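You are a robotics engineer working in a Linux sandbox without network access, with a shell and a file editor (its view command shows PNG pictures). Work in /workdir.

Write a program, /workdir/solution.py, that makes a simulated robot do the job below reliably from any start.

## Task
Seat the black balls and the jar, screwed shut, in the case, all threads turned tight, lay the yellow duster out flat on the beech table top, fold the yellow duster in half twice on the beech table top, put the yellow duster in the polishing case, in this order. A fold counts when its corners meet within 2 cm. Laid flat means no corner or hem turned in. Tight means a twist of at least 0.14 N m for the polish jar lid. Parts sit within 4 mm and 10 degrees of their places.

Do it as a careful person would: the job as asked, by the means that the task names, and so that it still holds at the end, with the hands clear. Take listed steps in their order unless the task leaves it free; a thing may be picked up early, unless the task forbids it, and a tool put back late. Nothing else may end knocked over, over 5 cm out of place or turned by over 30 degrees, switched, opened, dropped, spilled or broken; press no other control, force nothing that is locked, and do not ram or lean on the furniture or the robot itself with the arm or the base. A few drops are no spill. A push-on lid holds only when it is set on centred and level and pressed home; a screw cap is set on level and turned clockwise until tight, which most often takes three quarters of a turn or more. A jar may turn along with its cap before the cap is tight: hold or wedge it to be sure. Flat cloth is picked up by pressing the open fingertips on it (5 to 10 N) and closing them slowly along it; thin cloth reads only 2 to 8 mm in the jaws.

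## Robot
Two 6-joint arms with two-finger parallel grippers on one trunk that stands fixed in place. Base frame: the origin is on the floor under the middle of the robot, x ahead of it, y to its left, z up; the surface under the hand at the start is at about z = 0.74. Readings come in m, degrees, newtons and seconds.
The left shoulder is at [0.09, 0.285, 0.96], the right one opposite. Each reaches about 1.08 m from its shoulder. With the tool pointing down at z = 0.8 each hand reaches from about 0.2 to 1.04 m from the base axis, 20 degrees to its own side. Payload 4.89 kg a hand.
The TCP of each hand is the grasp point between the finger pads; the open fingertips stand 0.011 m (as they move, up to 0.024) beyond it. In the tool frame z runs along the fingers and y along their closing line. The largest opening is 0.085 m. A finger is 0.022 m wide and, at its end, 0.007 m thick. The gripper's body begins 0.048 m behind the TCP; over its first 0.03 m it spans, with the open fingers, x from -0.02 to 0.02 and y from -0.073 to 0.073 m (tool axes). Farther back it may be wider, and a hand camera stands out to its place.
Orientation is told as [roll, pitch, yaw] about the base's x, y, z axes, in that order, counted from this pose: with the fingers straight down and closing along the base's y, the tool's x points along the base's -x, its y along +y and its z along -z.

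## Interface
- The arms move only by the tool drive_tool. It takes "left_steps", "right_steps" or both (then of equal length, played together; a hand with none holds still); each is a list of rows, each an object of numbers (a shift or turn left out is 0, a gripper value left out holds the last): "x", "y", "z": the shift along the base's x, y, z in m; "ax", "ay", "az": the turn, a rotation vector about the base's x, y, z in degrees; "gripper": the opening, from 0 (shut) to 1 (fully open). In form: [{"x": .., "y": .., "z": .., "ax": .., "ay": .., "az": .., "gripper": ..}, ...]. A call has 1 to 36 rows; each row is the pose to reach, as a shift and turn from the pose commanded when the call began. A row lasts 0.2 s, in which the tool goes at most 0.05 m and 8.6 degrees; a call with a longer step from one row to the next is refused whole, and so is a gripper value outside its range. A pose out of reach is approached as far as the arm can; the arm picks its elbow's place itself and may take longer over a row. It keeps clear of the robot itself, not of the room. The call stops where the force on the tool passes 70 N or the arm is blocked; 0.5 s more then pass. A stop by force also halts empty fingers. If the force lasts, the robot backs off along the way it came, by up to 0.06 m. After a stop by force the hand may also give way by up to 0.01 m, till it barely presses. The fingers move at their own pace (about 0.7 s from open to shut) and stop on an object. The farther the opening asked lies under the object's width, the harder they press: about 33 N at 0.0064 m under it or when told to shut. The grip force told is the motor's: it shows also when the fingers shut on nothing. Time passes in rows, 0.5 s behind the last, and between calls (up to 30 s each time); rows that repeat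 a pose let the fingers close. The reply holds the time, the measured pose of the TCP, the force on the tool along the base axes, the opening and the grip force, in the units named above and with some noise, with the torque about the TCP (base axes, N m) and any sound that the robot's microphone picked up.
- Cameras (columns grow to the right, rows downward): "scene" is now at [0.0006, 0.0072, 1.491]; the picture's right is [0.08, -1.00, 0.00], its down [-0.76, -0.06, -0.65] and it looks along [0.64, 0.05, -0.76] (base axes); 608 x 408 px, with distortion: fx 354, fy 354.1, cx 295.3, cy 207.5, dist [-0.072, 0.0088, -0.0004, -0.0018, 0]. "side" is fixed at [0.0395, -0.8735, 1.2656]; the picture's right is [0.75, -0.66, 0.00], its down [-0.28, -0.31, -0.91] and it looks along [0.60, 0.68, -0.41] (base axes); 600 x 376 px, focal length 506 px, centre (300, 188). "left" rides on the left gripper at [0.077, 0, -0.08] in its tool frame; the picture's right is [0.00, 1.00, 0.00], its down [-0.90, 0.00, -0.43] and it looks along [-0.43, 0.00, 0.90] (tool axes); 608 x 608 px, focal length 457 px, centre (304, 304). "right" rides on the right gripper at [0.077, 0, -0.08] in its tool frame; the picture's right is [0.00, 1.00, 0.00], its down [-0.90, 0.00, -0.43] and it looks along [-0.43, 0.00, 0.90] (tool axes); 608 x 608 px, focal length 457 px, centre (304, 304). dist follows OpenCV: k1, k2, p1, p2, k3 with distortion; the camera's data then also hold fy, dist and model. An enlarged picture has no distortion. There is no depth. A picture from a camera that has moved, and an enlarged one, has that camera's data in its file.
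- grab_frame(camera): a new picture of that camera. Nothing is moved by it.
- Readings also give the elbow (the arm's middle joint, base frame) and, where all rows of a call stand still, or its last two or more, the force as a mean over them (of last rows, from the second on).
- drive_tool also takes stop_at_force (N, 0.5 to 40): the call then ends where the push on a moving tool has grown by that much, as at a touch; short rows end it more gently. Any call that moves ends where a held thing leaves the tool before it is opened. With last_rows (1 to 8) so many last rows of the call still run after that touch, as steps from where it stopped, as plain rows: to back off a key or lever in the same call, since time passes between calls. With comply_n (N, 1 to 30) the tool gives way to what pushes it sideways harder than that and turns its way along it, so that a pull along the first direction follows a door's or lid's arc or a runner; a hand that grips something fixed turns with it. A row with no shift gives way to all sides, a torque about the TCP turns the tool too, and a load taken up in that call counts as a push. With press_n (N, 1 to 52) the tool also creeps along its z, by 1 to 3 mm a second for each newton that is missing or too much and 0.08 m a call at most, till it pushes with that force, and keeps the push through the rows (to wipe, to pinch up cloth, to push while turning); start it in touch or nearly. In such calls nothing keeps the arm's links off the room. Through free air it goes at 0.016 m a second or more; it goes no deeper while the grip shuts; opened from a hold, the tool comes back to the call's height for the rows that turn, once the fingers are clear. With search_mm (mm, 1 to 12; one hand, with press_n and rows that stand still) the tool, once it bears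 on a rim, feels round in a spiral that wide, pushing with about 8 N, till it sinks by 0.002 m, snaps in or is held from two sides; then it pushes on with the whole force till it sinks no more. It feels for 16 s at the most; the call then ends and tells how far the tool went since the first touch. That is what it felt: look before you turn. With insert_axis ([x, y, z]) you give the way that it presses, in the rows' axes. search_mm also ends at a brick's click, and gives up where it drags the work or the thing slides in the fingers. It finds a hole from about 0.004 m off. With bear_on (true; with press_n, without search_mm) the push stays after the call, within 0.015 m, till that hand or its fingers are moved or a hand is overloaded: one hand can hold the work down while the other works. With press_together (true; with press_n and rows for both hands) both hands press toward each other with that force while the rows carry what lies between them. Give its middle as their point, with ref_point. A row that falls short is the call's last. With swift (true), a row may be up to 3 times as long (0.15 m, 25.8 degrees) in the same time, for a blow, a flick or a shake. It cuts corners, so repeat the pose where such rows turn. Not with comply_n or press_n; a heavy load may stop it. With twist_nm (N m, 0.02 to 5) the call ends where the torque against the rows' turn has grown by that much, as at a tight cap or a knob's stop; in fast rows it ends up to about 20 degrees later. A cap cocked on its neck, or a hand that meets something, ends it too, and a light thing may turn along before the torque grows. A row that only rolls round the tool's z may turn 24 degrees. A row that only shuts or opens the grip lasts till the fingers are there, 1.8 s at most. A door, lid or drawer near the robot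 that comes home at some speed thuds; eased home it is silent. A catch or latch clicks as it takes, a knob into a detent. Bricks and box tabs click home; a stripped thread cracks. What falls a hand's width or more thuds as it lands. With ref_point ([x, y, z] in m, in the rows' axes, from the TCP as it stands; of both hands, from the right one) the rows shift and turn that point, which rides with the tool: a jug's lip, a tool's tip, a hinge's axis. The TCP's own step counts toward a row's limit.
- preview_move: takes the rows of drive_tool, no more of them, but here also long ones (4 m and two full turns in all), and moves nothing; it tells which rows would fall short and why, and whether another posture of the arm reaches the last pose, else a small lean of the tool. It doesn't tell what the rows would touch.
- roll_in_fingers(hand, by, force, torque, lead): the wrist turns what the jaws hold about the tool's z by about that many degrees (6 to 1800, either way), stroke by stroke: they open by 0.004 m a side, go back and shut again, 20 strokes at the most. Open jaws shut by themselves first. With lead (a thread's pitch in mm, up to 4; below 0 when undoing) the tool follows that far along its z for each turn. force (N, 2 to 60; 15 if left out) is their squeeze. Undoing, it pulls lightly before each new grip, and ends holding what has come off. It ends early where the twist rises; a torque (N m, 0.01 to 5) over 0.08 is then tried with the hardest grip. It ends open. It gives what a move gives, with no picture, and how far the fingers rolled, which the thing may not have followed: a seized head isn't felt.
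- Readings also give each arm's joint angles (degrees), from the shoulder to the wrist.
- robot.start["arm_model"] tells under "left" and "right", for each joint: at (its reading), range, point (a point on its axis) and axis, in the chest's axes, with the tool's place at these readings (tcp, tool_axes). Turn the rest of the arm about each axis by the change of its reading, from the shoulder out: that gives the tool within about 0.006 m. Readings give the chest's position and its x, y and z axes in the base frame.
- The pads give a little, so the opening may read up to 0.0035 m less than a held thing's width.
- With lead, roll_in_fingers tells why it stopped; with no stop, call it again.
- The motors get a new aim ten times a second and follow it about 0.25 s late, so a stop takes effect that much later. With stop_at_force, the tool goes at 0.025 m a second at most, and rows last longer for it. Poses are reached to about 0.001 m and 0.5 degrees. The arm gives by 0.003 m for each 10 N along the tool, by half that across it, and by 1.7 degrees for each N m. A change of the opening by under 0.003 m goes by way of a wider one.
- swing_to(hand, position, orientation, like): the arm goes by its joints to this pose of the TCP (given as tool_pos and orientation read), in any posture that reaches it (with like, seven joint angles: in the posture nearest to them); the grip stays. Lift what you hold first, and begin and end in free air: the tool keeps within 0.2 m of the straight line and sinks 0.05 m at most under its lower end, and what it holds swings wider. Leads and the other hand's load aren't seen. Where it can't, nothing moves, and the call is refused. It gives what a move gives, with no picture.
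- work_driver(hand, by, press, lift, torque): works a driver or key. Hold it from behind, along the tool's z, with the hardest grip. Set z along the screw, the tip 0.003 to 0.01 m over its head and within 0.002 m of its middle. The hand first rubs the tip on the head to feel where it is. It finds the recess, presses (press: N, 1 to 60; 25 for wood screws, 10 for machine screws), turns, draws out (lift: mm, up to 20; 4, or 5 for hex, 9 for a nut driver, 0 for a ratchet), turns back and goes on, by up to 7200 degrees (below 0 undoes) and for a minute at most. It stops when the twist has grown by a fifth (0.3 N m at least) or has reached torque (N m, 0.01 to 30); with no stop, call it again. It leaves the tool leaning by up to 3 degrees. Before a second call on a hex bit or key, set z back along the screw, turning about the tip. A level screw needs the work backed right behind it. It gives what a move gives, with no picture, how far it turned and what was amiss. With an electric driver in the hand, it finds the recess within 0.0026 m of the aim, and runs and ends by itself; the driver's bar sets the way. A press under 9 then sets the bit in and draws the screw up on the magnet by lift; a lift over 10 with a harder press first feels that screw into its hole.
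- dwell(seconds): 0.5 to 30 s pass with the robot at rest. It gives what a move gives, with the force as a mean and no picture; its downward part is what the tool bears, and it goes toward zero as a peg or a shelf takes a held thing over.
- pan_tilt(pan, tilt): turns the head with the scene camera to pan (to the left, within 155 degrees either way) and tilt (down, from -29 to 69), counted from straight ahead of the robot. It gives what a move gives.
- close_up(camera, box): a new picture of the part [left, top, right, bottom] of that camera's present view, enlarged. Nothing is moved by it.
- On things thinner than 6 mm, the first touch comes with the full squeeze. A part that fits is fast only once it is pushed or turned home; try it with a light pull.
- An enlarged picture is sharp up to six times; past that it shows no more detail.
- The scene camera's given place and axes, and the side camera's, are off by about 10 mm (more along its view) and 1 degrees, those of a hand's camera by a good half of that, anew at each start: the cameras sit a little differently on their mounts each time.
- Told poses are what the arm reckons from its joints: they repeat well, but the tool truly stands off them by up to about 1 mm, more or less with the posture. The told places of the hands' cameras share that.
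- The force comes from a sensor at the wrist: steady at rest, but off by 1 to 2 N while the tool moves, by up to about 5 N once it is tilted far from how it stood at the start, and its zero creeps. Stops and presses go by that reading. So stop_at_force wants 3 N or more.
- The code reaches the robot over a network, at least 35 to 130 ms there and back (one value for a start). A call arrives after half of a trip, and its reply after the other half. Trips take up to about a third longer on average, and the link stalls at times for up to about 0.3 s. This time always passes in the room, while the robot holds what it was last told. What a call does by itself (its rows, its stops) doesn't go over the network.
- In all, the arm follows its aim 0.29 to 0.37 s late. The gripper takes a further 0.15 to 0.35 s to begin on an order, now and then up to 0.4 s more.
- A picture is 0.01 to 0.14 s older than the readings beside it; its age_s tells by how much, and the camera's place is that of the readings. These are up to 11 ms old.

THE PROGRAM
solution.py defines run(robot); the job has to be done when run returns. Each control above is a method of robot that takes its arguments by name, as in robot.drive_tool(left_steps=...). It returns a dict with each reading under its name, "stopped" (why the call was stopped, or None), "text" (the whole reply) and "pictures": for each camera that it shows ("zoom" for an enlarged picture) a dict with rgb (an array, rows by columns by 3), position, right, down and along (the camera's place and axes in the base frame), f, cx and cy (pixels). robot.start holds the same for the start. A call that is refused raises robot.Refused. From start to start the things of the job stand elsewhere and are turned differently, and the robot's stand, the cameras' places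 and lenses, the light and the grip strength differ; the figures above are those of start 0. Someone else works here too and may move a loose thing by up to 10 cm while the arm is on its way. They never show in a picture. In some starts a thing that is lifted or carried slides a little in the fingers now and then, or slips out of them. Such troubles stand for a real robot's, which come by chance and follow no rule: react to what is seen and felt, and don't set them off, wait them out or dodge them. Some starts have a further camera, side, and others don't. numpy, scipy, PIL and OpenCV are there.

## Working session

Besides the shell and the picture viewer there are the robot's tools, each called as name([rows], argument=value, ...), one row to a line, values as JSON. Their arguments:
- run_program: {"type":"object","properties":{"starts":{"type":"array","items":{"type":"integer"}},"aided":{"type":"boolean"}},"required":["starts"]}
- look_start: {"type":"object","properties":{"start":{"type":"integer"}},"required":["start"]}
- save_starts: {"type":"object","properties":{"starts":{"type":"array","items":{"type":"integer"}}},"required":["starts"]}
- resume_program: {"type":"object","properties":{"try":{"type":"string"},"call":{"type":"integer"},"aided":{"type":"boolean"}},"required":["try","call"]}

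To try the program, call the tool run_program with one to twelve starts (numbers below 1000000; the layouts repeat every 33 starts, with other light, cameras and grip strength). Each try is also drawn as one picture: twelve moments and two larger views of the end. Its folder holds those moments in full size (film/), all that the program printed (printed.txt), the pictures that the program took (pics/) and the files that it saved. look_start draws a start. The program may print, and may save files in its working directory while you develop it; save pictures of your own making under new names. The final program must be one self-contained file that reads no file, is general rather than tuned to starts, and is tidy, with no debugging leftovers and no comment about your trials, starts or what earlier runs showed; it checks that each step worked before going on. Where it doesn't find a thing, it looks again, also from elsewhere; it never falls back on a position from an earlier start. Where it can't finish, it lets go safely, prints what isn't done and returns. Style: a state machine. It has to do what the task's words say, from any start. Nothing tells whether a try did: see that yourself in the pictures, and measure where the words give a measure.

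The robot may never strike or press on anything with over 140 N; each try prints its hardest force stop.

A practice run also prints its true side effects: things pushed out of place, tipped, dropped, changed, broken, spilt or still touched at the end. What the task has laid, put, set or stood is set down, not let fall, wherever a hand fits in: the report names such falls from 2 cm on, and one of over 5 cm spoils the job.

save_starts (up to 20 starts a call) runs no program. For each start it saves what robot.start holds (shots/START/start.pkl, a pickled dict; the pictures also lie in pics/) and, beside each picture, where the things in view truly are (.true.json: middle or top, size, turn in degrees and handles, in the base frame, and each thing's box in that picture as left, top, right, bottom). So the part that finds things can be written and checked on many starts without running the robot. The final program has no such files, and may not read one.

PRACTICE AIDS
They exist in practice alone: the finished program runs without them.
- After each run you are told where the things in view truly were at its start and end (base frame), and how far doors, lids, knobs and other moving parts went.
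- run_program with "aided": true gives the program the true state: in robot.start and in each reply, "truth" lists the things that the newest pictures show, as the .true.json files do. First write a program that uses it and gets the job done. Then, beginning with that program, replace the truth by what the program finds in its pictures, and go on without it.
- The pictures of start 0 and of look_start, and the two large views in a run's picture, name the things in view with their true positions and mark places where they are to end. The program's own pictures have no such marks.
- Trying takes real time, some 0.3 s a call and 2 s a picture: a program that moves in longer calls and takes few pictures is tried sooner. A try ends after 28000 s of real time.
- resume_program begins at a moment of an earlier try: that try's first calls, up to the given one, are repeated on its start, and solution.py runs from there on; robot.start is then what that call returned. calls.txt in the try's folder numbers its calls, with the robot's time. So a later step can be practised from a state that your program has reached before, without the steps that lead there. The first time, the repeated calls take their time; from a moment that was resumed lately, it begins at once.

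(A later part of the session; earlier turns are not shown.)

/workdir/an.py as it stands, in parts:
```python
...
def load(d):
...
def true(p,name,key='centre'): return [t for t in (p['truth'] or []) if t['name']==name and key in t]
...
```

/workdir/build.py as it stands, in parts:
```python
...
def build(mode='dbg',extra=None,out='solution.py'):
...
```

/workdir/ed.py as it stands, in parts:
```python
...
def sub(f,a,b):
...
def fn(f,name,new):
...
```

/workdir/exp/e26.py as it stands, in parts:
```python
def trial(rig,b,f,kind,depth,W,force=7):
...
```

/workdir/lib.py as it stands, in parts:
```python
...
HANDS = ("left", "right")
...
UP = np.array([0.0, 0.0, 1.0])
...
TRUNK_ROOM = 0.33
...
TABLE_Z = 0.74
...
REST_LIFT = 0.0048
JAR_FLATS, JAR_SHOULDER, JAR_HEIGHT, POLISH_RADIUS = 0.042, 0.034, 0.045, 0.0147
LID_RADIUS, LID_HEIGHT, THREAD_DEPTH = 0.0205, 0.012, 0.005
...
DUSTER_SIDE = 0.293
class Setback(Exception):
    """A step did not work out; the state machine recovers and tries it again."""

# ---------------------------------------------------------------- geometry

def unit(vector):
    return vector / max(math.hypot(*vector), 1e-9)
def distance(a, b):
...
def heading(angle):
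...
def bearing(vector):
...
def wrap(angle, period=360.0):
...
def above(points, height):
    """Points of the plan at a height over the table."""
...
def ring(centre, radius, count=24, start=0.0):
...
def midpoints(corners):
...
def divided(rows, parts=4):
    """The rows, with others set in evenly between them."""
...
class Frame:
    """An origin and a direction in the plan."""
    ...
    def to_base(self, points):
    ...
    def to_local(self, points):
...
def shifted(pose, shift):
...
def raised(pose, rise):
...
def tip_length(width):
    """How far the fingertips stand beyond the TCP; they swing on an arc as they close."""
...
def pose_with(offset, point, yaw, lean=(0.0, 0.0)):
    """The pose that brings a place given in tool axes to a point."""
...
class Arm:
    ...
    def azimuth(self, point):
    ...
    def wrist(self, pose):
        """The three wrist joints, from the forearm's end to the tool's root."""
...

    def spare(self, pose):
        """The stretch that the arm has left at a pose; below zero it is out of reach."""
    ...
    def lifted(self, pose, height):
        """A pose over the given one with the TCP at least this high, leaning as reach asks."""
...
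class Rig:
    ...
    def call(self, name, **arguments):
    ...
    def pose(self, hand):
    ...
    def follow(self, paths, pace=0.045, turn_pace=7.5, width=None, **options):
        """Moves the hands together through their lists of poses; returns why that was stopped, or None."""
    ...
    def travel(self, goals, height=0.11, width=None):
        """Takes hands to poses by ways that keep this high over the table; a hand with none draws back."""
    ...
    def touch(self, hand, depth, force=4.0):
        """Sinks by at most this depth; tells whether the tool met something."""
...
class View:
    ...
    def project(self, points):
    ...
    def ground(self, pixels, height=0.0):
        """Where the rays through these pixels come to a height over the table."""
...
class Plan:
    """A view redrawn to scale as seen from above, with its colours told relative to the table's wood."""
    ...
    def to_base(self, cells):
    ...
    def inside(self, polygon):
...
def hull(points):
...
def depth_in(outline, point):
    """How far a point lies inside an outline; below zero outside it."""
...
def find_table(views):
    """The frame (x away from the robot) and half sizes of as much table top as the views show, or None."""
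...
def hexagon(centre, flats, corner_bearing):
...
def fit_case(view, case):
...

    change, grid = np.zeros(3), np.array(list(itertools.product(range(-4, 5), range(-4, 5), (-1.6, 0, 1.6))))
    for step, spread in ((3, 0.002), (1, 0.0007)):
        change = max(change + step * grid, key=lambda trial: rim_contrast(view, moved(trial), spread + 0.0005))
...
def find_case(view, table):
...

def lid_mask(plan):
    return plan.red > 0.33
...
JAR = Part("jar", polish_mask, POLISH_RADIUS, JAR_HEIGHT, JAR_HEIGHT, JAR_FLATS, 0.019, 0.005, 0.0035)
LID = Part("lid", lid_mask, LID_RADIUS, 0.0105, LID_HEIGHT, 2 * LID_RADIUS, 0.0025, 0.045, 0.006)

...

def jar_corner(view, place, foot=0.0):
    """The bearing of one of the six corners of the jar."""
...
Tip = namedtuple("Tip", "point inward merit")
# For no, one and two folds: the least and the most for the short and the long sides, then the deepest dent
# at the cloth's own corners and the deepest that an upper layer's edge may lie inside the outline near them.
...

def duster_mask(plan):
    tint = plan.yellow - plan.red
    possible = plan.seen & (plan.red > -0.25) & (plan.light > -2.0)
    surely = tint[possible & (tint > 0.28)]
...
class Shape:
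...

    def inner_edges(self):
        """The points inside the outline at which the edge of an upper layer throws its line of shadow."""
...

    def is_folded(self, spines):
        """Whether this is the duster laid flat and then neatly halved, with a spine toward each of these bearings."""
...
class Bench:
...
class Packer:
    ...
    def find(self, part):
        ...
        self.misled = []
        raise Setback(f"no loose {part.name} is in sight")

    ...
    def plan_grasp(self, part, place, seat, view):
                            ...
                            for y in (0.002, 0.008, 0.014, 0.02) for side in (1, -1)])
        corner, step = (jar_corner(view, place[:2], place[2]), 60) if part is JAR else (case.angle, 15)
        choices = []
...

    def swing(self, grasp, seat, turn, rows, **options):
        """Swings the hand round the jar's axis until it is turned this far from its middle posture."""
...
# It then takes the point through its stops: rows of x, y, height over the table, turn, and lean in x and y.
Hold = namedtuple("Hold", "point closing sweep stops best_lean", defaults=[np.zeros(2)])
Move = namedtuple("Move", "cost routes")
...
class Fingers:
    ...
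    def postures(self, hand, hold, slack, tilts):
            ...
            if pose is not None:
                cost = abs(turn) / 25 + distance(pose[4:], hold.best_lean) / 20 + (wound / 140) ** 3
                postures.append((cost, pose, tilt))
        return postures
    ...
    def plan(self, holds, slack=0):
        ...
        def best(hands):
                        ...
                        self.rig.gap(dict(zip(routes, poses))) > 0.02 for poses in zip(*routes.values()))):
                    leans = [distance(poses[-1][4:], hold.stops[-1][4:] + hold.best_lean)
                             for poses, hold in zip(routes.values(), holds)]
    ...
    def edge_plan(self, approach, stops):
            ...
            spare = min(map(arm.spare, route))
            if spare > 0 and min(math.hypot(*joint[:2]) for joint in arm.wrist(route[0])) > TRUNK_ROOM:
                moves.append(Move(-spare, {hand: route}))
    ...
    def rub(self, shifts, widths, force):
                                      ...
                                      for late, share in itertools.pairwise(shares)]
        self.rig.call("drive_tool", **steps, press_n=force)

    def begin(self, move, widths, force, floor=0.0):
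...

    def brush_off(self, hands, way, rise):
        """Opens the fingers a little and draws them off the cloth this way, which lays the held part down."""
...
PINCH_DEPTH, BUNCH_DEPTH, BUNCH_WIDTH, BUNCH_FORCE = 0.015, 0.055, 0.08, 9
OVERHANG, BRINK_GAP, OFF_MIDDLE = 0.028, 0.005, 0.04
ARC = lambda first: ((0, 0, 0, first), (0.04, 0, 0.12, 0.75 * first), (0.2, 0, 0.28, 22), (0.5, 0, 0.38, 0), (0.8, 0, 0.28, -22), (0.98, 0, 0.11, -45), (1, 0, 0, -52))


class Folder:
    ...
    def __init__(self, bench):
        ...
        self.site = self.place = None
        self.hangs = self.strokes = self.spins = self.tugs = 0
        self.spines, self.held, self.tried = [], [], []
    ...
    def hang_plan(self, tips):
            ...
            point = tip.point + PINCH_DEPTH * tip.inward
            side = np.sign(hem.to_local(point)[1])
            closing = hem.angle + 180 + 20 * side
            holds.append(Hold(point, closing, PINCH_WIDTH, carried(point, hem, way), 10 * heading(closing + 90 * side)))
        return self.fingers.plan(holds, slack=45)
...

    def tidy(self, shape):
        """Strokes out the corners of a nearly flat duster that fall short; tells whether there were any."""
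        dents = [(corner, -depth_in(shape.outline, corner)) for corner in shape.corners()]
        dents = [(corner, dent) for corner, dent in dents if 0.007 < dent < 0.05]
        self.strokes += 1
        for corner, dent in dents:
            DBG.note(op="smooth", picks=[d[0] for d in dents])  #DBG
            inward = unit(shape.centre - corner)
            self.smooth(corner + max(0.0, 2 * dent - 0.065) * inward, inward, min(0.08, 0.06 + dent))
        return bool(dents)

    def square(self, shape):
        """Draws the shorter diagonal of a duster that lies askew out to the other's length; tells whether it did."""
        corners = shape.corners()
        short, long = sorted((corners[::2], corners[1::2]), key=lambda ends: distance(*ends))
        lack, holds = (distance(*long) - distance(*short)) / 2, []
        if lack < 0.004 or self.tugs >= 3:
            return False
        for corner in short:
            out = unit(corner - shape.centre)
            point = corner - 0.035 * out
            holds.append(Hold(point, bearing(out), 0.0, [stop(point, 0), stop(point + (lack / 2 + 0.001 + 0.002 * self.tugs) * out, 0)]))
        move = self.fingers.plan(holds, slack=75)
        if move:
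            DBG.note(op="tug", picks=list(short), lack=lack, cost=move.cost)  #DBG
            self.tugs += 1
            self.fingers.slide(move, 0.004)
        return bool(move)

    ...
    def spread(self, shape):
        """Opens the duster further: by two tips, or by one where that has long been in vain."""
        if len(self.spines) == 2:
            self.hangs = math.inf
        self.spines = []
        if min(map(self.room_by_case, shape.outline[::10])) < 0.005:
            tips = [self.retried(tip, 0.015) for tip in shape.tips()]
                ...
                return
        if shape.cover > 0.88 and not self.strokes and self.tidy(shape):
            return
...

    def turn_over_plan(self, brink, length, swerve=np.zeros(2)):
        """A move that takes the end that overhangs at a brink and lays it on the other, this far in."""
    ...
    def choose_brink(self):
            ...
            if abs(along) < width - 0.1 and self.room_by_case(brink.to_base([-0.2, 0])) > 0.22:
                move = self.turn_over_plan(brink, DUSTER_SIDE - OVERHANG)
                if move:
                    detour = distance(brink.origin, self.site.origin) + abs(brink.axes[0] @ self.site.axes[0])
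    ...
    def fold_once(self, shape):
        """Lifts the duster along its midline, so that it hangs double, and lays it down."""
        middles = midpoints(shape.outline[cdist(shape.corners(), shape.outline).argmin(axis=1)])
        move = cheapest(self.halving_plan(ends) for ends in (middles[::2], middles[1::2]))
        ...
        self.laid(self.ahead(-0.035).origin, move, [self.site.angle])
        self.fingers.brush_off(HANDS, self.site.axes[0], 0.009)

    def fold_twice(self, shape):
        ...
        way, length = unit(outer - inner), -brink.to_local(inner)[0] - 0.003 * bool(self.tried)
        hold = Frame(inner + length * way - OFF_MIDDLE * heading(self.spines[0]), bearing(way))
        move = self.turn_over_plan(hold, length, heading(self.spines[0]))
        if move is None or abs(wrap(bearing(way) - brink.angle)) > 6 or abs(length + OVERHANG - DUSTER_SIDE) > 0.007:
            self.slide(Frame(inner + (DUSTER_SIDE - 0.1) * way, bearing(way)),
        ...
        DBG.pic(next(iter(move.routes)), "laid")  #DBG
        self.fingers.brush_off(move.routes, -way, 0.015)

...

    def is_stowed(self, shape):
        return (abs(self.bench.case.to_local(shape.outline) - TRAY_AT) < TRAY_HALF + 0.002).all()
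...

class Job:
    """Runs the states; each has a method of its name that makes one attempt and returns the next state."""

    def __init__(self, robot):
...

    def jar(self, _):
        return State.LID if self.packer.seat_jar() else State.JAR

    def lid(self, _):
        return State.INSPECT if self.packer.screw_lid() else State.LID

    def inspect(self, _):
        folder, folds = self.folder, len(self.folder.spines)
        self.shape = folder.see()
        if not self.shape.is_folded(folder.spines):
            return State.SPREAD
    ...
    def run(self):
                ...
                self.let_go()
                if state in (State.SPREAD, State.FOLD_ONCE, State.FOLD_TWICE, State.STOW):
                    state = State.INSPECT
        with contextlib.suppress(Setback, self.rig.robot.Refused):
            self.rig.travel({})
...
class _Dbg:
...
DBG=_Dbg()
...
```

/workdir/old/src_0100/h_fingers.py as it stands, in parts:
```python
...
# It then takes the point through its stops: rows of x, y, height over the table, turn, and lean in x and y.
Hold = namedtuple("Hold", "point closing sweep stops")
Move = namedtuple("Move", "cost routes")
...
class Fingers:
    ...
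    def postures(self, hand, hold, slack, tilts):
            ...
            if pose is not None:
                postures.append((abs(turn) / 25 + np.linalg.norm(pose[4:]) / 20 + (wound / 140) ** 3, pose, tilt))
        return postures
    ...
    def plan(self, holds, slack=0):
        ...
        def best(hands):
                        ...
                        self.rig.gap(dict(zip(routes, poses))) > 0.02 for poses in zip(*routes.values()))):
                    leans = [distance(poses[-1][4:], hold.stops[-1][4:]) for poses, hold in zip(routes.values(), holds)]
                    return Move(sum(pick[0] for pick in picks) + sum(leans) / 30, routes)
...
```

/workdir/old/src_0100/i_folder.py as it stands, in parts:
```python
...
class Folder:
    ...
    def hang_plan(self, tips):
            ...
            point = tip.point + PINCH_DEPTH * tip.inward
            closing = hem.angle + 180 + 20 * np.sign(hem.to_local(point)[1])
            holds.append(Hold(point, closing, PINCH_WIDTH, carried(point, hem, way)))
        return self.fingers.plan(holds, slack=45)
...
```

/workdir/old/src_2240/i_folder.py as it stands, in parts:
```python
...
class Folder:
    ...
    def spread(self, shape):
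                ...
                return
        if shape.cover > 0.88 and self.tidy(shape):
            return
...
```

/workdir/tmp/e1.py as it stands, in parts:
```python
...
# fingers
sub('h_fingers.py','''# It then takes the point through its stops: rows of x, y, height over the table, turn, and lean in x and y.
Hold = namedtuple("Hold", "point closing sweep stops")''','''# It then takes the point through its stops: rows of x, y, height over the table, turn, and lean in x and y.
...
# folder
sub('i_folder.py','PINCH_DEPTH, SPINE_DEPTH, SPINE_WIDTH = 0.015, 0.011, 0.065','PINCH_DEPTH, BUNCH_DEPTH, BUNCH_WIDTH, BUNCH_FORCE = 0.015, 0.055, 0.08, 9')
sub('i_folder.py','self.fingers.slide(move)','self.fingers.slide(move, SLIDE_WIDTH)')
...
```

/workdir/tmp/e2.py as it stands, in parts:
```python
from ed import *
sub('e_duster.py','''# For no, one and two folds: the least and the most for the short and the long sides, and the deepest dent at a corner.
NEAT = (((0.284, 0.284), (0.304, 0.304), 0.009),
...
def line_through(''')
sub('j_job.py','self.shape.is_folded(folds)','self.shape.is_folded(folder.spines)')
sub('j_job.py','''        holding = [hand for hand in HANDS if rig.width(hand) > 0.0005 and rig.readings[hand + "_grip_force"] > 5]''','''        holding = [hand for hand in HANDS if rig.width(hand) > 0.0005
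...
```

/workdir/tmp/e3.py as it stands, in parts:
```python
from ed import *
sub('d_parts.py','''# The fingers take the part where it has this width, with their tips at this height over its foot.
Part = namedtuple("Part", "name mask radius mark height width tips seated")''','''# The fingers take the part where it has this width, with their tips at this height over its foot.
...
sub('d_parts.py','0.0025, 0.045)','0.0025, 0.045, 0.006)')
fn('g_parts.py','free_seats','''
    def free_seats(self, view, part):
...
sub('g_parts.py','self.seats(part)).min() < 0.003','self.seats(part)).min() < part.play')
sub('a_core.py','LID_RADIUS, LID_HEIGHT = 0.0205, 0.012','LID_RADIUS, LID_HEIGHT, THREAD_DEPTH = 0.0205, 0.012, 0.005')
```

```bash
cd /workdir && cat > tmp/e.py <<'E'
from ed import *
import re
sub('d_parts.py',"""    change, grid = np.zeros(3), np.array(list(itertools.product(range(-4, 5), range(-4, 5), (-1.6, 0, 1.6))))
""","""    change, grid = np.zeros(3), np.mgrid[-4:5, -4:5, -1.6:1.7:0.8].reshape(3, -1).T
""")
sub('d_parts.py','''def lid_mask(plan):''','''def glaze_mask(plan):
    return (plan.light > -0.7) & (plan.yellow < -0.15)


def lid_mask(plan):''')
sub('d_parts.py','''LID = Part(''','''FALLEN_JAR = Part("fallen jar", glaze_mask, 0.027, JAR_FLATS / 2, JAR_FLATS, 0.047, 0.012, 0.0, 0.0)
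LID = Part(''')
fn('d_parts.py','jar_corner','''def jar_agreement(plan, height, *solids):
    """How well some convex solids, each given by its corners, cover what is pale in a plan drawn at this height."""
    covered = [plan.inside(hull(plan.view.ground(plan.view.project(solid), height))) for solid in solids]
    return np.clip(-(plan.yellow[np.any(covered, axis=0)] + 0.12) / 0.08, -1, 1).sum()


def jar_corner(view, place):
    """The bearing of one of the six corners of the standing jar."""
    height = place[2] + JAR_SHOULDER
    plan = Plan(view, place, 0.05, 0.0003, height)
    bodies = (np.vstack([above(hexagon(place, JAR_FLATS, angle), level) for level in (place[2], height)])
              for angle in range(60))
    agreements = [jar_agreement(plan, height, body) for body in bodies]
    return float(np.argmax(ndimage.gaussian_filter1d(agreements, 2.0, mode="wrap")))


def fallen_jar_frame(view, place):
    """The middle of the body of the jar that lies on a flat, with x toward its neck."""
    height = place[2] + JAR_FLATS / 2
    plan = Plan(view, place, 0.06, 0.0005, height)
    body = np.array([(x, *point) for x in (0, JAR_SHOULDER) for point in hexagon((0, 0), JAR_FLATS, 0)])
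    neck = np.array([(x, *point) for x in (0, JAR_HEIGHT) for point in ring((0, 0), NECK_RADIUS)])

    def placed(trial):
        return Frame(place[:2] + trial[:2] / 3000, trial[2])

    def misfit(trial):
        return -jar_agreement(plan, height, *(np.c_[placed(trial).to_base(solid[:, :2] - (JAR_SHOULDER / 2, 0)),
                                                    TABLE_Z + height + solid[:, 2]] for solid in (body, neck)))

    simplexes = (np.vstack([np.zeros(3), 12 * np.eye(3)]) + angle * UP for angle in range(0, 360, 30))
    fits = [minimize(misfit, simplex[0], method="Nelder-Mead", options={"initial_simplex": simplex, "maxfev": 100})
            for simplex in simplexes]
    return placed(min(fits, key=lambda fit: fit.fun).x)
''')
sub('a_core.py',"JAR_FLATS, JAR_SHOULDER, JAR_HEIGHT, POLISH_RADIUS = 0.042, 0.034, 0.045, 0.0147","JAR_FLATS, JAR_SHOULDER, JAR_HEIGHT, NECK_RADIUS, POLISH_RADIUS = 0.042, 0.034, 0.045, 0.0165, 0.0147")
sub('a_core.py','''

# ---------------------------------------------------------------- geometry''','''

class Missing(Setback):
    """A part was looked for from all sides, in vain."""


# ---------------------------------------------------------------- geometry''')
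sub('g_parts.py',"jar_corner(view, place[:2], place[2])","jar_corner(view, place)")
sub('g_parts.py','raise Setback(f"no loose','raise Missing(f"no loose')
sub('g_parts.py','''    def swing(self,''','''    def righting_plan(self, jar, foot):
        """The hand and the poses that take the fallen jar across its corners, lift it and bring its neck up."""
        choices, grip = [], UP * (tip_length(FALLEN_JAR.width) + FALLEN_JAR.tips - FALLEN_JAR.mark)
        stations = divided(np.array([(0, FALLEN_JAR.mark), (0, 0.05), (1, 0.05), (1, 0.03)]))
        for (hand, arm), (roll, lean), turn in itertools.product(self.rig.arms.items(), ((180, -28), (0, -58)),
                                                                 range(-150, 151, 30)):
            yaw = arm.azimuth(jar.origin) + wrap(jar.angle + roll - arm.azimuth(jar.origin))
            route = [pose_with(grip, above(jar.origin, foot + height), yaw + share * turn,
                               (lean + 86 * share) * heading(jar.angle + share * turn)) for share, height in stations]
            if min(map(arm.spare, route)) > 0 and all(arm.wrist_is_clear(pose, 0.1) for pose in route):
                choices.append((abs(turn) - lean + 300 * distance(arm.base[:2], jar.origin), hand, route))
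        if not choices:
            raise Setback("the fallen jar is out of reach")
        return min(choices, key=lambda choice: choice[0])[1:]

    def right_jar(self):
        """Stands the jar up where it has fallen over."""
        rig = self.rig
        place, view = self.find(FALLEN_JAR)
        hand, route = self.righting_plan(fallen_jar_frame(view, place), place[2])
        rig.travel({hand: route[4]}, width=FALLEN_JAR.width + 0.016)
        rig.follow({hand: route[:1]}, pace=0.004, stop_at_force=5)
        rig.grip([hand], FALLEN_JAR.width + 0.006, FALLEN_JAR.width, 0, 0)
        self.check_hold(hand, FALLEN_JAR)
        rig.move(hand, *route[4:], pace=0.016)
        rig.touch(hand, 0.03)
        self.leave(hand, FALLEN_JAR)

    def swing(self,''')
sub('a_core.py','''    def spare(self, pose):''','''    def wrist_is_clear(self, pose, height=-TABLE_Z):
        """Whether the wrist's joints keep off the trunk, and this high over the table."""
        return all(math.hypot(x, y) > TRUNK_ROOM and z > TABLE_Z + height for x, y, z in self.wrist(pose))

    def spare(self, pose):''')
sub('h_fingers.py',"min(math.hypot(*joint[:2]) for joint in arm.wrist(route[0])) > TRUNK_ROOM","arm.wrist_is_clear(route[0])")
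sub('j_job.py','''    LID = (''','''    RIGHT_JAR = ("standing the jar up", 5)
    LID = (''')
fn('j_job.py','jar','''    def jar(self, _):
        try:
            return State.LID if self.packer.seat_jar() else State.JAR
        except Missing:
            return State.RIGHT_JAR

    def right_jar(self, _):
        self.packer.right_jar()
        return State.JAR
''')
sub('j_job.py','''                if state in (State.SPREAD, State.FOLD_ONCE, State.FOLD_TWICE, State.STOW):
                    state = State.INSPECT
''','''                state = AFTER_SETBACK.get(state, state)
''')
sub('j_job.py','''

class Job:''','''

AFTER_SETBACK = {State.RIGHT_JAR: State.JAR, State.SPREAD: State.INSPECT, State.FOLD_ONCE: State.INSPECT,
                 State.FOLD_TWICE: State.INSPECT, State.STOW: State.INSPECT}


class Job:''')
# cloth
sub('h_fingers.py','"point closing sweep stops best_lean", defaults=[np.zeros(2)])','"point closing sweep stops")')
sub('h_fingers.py','''                cost = abs(turn) / 25 + distance(pose[4:], hold.best_lean) / 20 + (wound / 140) ** 3
                postures.append((cost, pose, tilt))''','''                postures.append((abs(turn) / 25 + np.linalg.norm(pose[4:]) / 20 + (wound / 140) ** 3, pose, tilt))''')
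sub('h_fingers.py','''hold.stops[-1][4:] + hold.best_lean)''','''hold.stops[-1][4:])''')
sub('h_fingers.py','''        self.rig.call("drive_tool", **steps, press_n=force)
''','''        if self.rig.call("drive_tool", **steps, press_n=force)["stopped"]:
            self.rig.grip(shifts, widths[1], widths[1], press_n=force)
''')
sub('i_folder.py','''            side = np.sign(hem.to_local(point)[1])
            closing = hem.angle + 180 + 20 * side
            holds.append(Hold(point, closing, PINCH_WIDTH, carried(point, hem, way), 10 * heading(closing + 90 * side)))''','''            closing = hem.angle + 180 + 20 * np.sign(hem.to_local(point)[1])
            holds.append(Hold(point, closing, PINCH_WIDTH, carried(point, hem, way)))''')
s=open('src/i_folder.py').read(); s=re.sub(r'0.005, 0.04\nARC = .*\n','0.005, 0.046\n',s); open('src/i_folder.py','w').write(s)
fn('i_folder.py','turn_over_plan','''    def turn_over_plan(self, brink, length, spine):
        """A move that takes the end that overhangs at a brink, near its corners, and lays it on the other, this far in.

        It swerves toward the spine on the way, so that the spine's drooping end lands trailing, not tucked under.
        """
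        start = brink.to_base([BRINK_GAP, 0]) - OFF_MIDDLE * heading(spine)
        out, run = brink.axes[0], 2 * (length + BRINK_GAP) - DUSTER_SIDE - 0.006
        approach = [above(start + gap * out, height) for gap, height in ((0.04, -0.028), (0.003, -0.026), (0, 0.002))]
        for first in (70, 63, 56, 49):
            arc = ((0, 0, 0, first), (0.04, 0, 0.12, 0.75 * first), (0.2, 0, 0.28, 22), (0.5, 0.04, 0.36, 0),
                   (0.8, 0.08, 0.23, -15), (0.98, 0.04, 0.1, -42), (1, 0.01, 0, -52))
            move = self.fingers.edge_plan(approach, [
                stop(start + run * (aside * heading(spine) - along * out), 0.009 + run * rise, lean=-lean * out)
                for along, aside, rise, lean in arc])
            if move:
                return move._replace(cost=-first)
        return None
''')
sub('i_folder.py','''                move = self.turn_over_plan(brink, DUSTER_SIDE - OVERHANG)
''','''                spine = self.spines[0] + wrap(brink.angle + 90 - self.spines[0], 180)
                move = self.turn_over_plan(brink, DUSTER_SIDE - OVERHANG, spine)
''')
sub('i_folder.py','''        hold = Frame(inner + length * way - OFF_MIDDLE * heading(self.spines[0]), bearing(way))
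        move = self.turn_over_plan(hold, length, heading(self.spines[0]))
''','''        move = self.turn_over_plan(Frame(inner + length * way, bearing(way)), length, self.spines[0])
''')
fn('i_folder.py','tidy','''    def tidy(self, shape):
        """Strokes out the corners of a nearly flat duster that fall short, else squares it; tells whether it did."""
        dents = [(corner, dent) for corner, dent in zip(shape.corners(), shape.dents()) if 0.007 < dent < 0.05]
        if self.strokes or not dents:
            return max(shape.dents()) < 0.013 and self.square(shape)
        self.strokes += 1
        for corner, dent in dents:
            DBG.note(op="smooth", picks=[d[0] for d in dents])  #DBG
            inward = unit(shape.centre - corner)
            self.smooth(corner + max(0.0, 2 * dent - 0.065) * inward, inward, min(0.08, 0.06 + dent))
        return True
''')
fn('i_folder.py','square','''    def square(self, shape):
        """Draws out the flat duster's hem or diagonal that lacks most of its length; tells whether it did."""
        points, holds = shape.points(), []
        lack, *ends = max(((DUSTER_SIDE - 0.003) * (1 if (j - i) % 2 else np.sqrt(2)) - distance(*points[[i, j]]), i, j)
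                          for i, j in itertools.combinations(range(4), 2))
        if not 0.008 < lack < 0.04 or self.tugs >= 4:
            return False
        for corner, other in itertools.permutations(points[ends]):
            point, out = corner + 0.025 * unit(shape.centre - corner), unit(corner - other)
            holds.append(Hold(point, bearing(out), 0.0, [stop(point, 0), stop(point + (lack / 2 + 0.001) * out, 0)]))
        move = self.fingers.plan(holds, slack=75)
        if move:
            DBG.note(op="tug", picks=list(points[ends]), lack=lack, cost=move.cost)  #DBG
            self.tugs += 1
            self.fingers.slide(move, 0.004)
        return bool(move)
''')
sub('i_folder.py',"if shape.cover > 0.88 and not self.strokes and self.tidy(shape):","if shape.cover > 0.88 and self.tidy(shape):")
sub('i_folder.py','''        if len(self.spines) == 2:
            self.hangs = math.inf
        self.spines = []
''','''        if self.spines:
            self.spines, self.hangs = [], math.inf
            self.undone += 1
''')
sub('i_folder.py',"self.spins = self.tugs = 0","self.spins = self.tugs = self.undone = 0")
sub('i_folder.py',"midpoints(shape.outline[cdist(shape.corners(), shape.outline).argmin(axis=1)])","midpoints(shape.points())")
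sub('i_folder.py',"self.fingers.brush_off(HANDS, self.site.axes[0], 0.009)","self.fingers.brush_off(dict(zip(HANDS, [(0.012, 0.032), (0.012, -0.032)] @ self.site.axes)), 0.006)")
sub('i_folder.py',"self.fingers.brush_off(move.routes, -way, 0.015)","self.fingers.brush_off(dict.fromkeys(move.routes, -0.03 * way), 0.015)")
fn('h_fingers.py','brush_off','''    def brush_off(self, shifts, rise):
        """Opens the fingers a little and shifts them off the cloth, which lays the held part down."""
        rig = self.rig
        rig.follow({hand: [raised(rig.pose(hand), rise / 3)] * 3 for hand in shifts}, width=0.016)
        ends = {hand: shifted(rig.pose(hand), np.r_[shift, rise]) for hand, shift in shifts.items()}
        rig.follow({hand: [rig.arms[hand].lifted(end, 0)] for hand, end in ends.items()}, pace=0.01)
        self.withdraw(shifts)
''')
sub('e_duster.py','''    def inner_edges(self):''','''    def points(self):
        """The points of the outline that reach farthest toward those corners."""
        return self.outline[((self.corners() - self.centre) @ self.outline.T).argmax(axis=1)]

    def dents(self):
        """How far the outline falls short of those corners."""
        return np.array([-depth_in(self.outline, corner) for corner in self.corners()])

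    def inner_edges(self):''')
fn('e_duster.py','is_folded','''    def fault(self, spines, limits):
        """By how much this misses some limits, as the duster halved with a spine toward each of these bearings."""
        if not 0.8 < self.cover * 2 ** len(spines) < 1.2:
            return math.inf
        corners, edges = self.corners(), self.inner_edges()
        sides = np.sort(np.linalg.norm(corners - np.roll(corners, 1, axis=0), axis=1))
        own = np.argsort(corners @ sum(map(heading, spines), np.zeros(2)))[:4 >> len(spines)]
        dent = self.dents()[own].max()
        step = max((depth_in(corners, at) for at in edges[cdist(edges, corners[own]).min(axis=1) < 0.06]), default=0.0)
        DBG.note(sides=sides, dent=dent, step=step)  #DBG
        return max(*(limits.least - sides[::2]), *(sides[1::2] - limits.most), dent - limits.dent, step - limits.step)
''')
s=open('src/e_duster.py').read(); a=s.index('# For no, one'); b=s.index('\n\ndef duster_mask')
s=s[:a]+'''# Limits of neatness: the least and the most for the short and the long sides, the deepest dent at the cloth's own
# corners, and how deep an upper layer's edge may lie inside the outline near them.
Limits = namedtuple("Limits", "least most dent step")
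FLAT = Limits((0.284, 0.284), (0.304, 0.304), 0.009, math.inf)
HALVED = Limits((0.138, 0.255), (0.153, 0.304), 0.016, 0.015)
QUARTERED = Limits((0.128, 0.137), (0.156, 0.158), 0.0085, 0.015)
STOWED = Limits((0.09, 0.12), (0.17, 0.175), 0.018, 0.025)
'''+s[b:]; open('src/e_duster.py','w').write(s)
sub('i_folder.py','''    def is_stowed(self, shape):''','''    def is_neat(self, shape):
        """Whether the duster lies as it should after its folds so far; each fold undone leaves creases to allow for."""
        limits = (FLAT, HALVED, STOWED if self.room_by_case(shape.centre) < 0 else QUARTERED)[len(self.spines)]
        return shape.fault(self.spines, limits) < min(0.0007 * self.undone, 0.003) * bool(self.spines)

    def is_stowed(self, shape):''')
sub('j_job.py',"if not self.shape.is_folded(folder.spines):","if not folder.is_neat(self.shape):")
E
python3 - < tmp/e.py; cat tmp/d.py; cat > exp/e31.py <<'E'
def run(robot):
    rig,b,f=RESTORE(robot,SNAP); k=Packer(b)
    try:
        k.right_jar(); b.see_case(); print(DBG.truth('polish jar'))
        k.seat_jar(); print(k.seat_jar())
    finally: DBG.save()
E
cat > tmp/mk.py <<'E'
from an import *
d='/workdir/runs/044_start150'; A=load(d); S=pickle.load(open('/workdir/runs/048_start182/snaps.pkl','rb'))[245]
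V=[p for p in A if 30<p['n']<40]; T,h=find_table([view(p) for p in V]); c=next(filter(None,(find_case(view(p),T) for p in V[::-1])))
S.update(table=(T.origin.tolist(),T.angle),half=h.tolist(),case=(c.origin.tolist(),c.angle),site=None,place=None,spines=[],mounts={x:[p['mount'] for p in A if p['cam']==x][-1].tolist() for x in HANDS})
pickle.dump({94:S},open(d+'/snaps.pkl','wb'))
for p in A:
    if 94<p['n']<140 and true(p,'polish jar'):
        v=view(p); m=find_marks(v,FALLEN_JAR,v.ground(v.centre),.5); t0=__import__('time').time()
        print(p['n'],np.round(m,3),[(np.round(f.origin,4),round(f.angle)) for f in [fallen_jar_frame(v,np.r_[q,0]) for q in m]],round(__import__('time').time()-t0,1))
E
python3 -c "
import build; build.build('dbg',None,'lib.py')"; python3 - < tmp/mk.py
```

```text
from an import *
from mock import Mock
import time,lib
class FP:
    def __init__(s,C):
        s.scale=.001; s.corner=C.mean(0)-.25; st=np.arange(500); s.points=s.corner+np.stack(np.meshgrid(st,st),-1)*.001; s.light=s.red=s.seen=np.zeros((500,500))
    to_cells=Plan.to_cells; inside=Plan.inside
for s in (0,31,10,17,23,13,20,6,3):
    k=lib._K[s]; ang=-45*(s==10); tb=Frame(k[2:],ang); cs=tb.to_base([-.03,-.315])
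    rig=Rig(Mock(s));b=Bench(rig);f=Folder(b);b.table=tb;b.half=np.array([.287,.595]);b.case=Frame(cs,ang);rig.facing=ang
    f.site=f.choose_site();f.place=f.site.origin;C=f.site.to_base(rectangle(.146));o=[s,tb.to_local(f.site.origin).round(2),f.site.angle-ang]; f.held=[]
    seat=np.r_[b.case.to_base(POCKET_AT),.055]; arm=rig.arms['right']; o.append('lid %s'%Packer(b).least_pitch(arm,LID,(np.r_[cs,0],0),(seat,arm.azimuth(seat)+9)))
    T=[Tip(c,unit(f.place-c),1) for c in C]
    for nm,i,j in(('L',0,1),('R',2,3),('F',3,0),('N',1,2)):
        t=time.time(); m=f.hang_plan([T[i],T[j]]); o.append(nm+(':%.1f'%m.cost+str([(round(wrap(r[-1][3]+90-f.site.angle,180)),round(np.linalg.norm(r[-1][4:]))) for r in m.routes.values()]).replace(' ','') if m else '-')+'(%.0fs)'%(time.time()-t))
    def do(g,C):
        DBG.seen={}; f.place=C.mean(0)
        try: g(Shape(resampled(C,.001),FP(C)))
        except Setback as e: o.append(str(e))
        o.append('%s:%.1f'%(DBG.seen.get('op'),DBG.seen.get('cost') or 0)); return DBG.seen.get('op')
    do(f.spread,C); do(f.spread,C-f.site.axes[0]*.02); f.hangs=99; do(f.spread,Frame(k[:2],20).to_base(rectangle(.06)))
    do(f.fold_once,C); br=f.choose_brink(); m=f.turn_over_plan(br,.265); o+=[tb.to_local(br.origin).round(2),list(m.routes),round(m.cost,3)]
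    while do(f.fold_twice,Frame(f.place,f.spines[0]).to_base(rectangle(np.array([.073,.146]))))=='slide' and len(o)<24: pass
    while do(f.stow,Frame(f.place,f.spines[1]).to_base(rectangle(.073)))=='slide' and len(o)<26: pass
    print(*o)
97 [] [] 0.0
100 [[ 0.621 -0.259]] [(array([ 0.6219, -0.2592]), 168)] 0.4
103 [] [] 0.0
106 [] [] 0.0
109 [[ 0.619 -0.258]] [(array([ 0.6222, -0.2583]), 169)] 0.3
112 [] [] 0.0
115 [] [] 0.0
118 [[ 0.618 -0.258]] [(array([ 0.6214, -0.2586]), 169)] 0.3
121 [] [] 0.0
124 [[ 0.616 -0.265]] [(array([ 0.6206, -0.2604]), 169)] 0.3
127 [] [] 0.0
130 [] [] 0.0
133 [] [] 0.0
136 [] [] 0.0
139 [] [] 0.0
```

```bash
cd /workdir && ls && wc -l src/*.py && cat exp/e31.py exp/full.py && cat build.py res.py
```

```text
an.py
build.py
ed.py
exp
lib.py
log.txt
mock.py
mont.py
old
pics
res.py
runs
shots
solution.py
src
start0
tmp
   351 src/a_core.py
   133 src/b_view.py
    62 src/c_find.py
   153 src/d_parts.py
    63 src/dbg.py
   126 src/e_duster.py
    88 src/f_bench.py
   294 src/g_parts.py
   223 src/h_fingers.py
   344 src/i_folder.py
   140 src/j_job.py
  1977 total
def run(robot):
    rig,b,f=RESTORE(robot,SNAP); k=Packer(b)
    try:
        k.right_jar(); b.see_case(); print(DBG.truth('polish jar'))
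        k.seat_jar(); print(k.seat_jar())
    finally: DBG.save()
def run(robot):
    job=Job(robot); DBG.rig=job.rig; DBG.on=True
    def hook(j,s):
        if j.rig.readings['time']>1250 and s is State.SPREAD: raise SystemExit
    DBG.hook=hook
    try: job.run()
    except SystemExit: print('CUT')
    finally: DBG.save()
import sys,glob
def build(mode='dbg',extra=None,out='solution.py'):
    t=''.join(open(f).read() for f in sorted(glob.glob('/workdir/src/[a-z]_*.py')))
    if mode=='final': t=''.join(l for l in t.splitlines(True) if '#DBG' not in l)
    else: t+=open('/workdir/src/dbg.py').read()
    if extra: t+='\n'+open(extra).read()
    import symtable,builtins
    top=symtable.symtable(t,'s','exec'); known={x.get_name() for x in top.get_symbols() if x.is_assigned() or x.is_imported() or x.is_namespace()}|set(dir(builtins))
    def walk(tb):
        for x in tb.get_symbols():
            if x.is_global() and x.is_referenced() and x.get_name() not in known: print('UNDEFINED',x.get_name(),'in',tb.get_name())
        for c in tb.get_children(): walk(c)
    walk(top)
    open('/workdir/'+out,'w').write(t)
if __name__=='__main__':
    build(*sys.argv[1:]); build('dbg',None,'lib.py')
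import sys,pickle,build
d,n,exp=sys.argv[1:4]
S=pickle.load(open(f'/workdir/runs/{d}/snaps.pkl','rb')); print(list(S))
open('/workdir/tmp/_r.py','w').write('SNAP='+repr(S[int(n)])+'\n'+open(exp).read())
build.build('dbg','/workdir/tmp/_r.py'); build.build('dbg',None,'lib.py')
```

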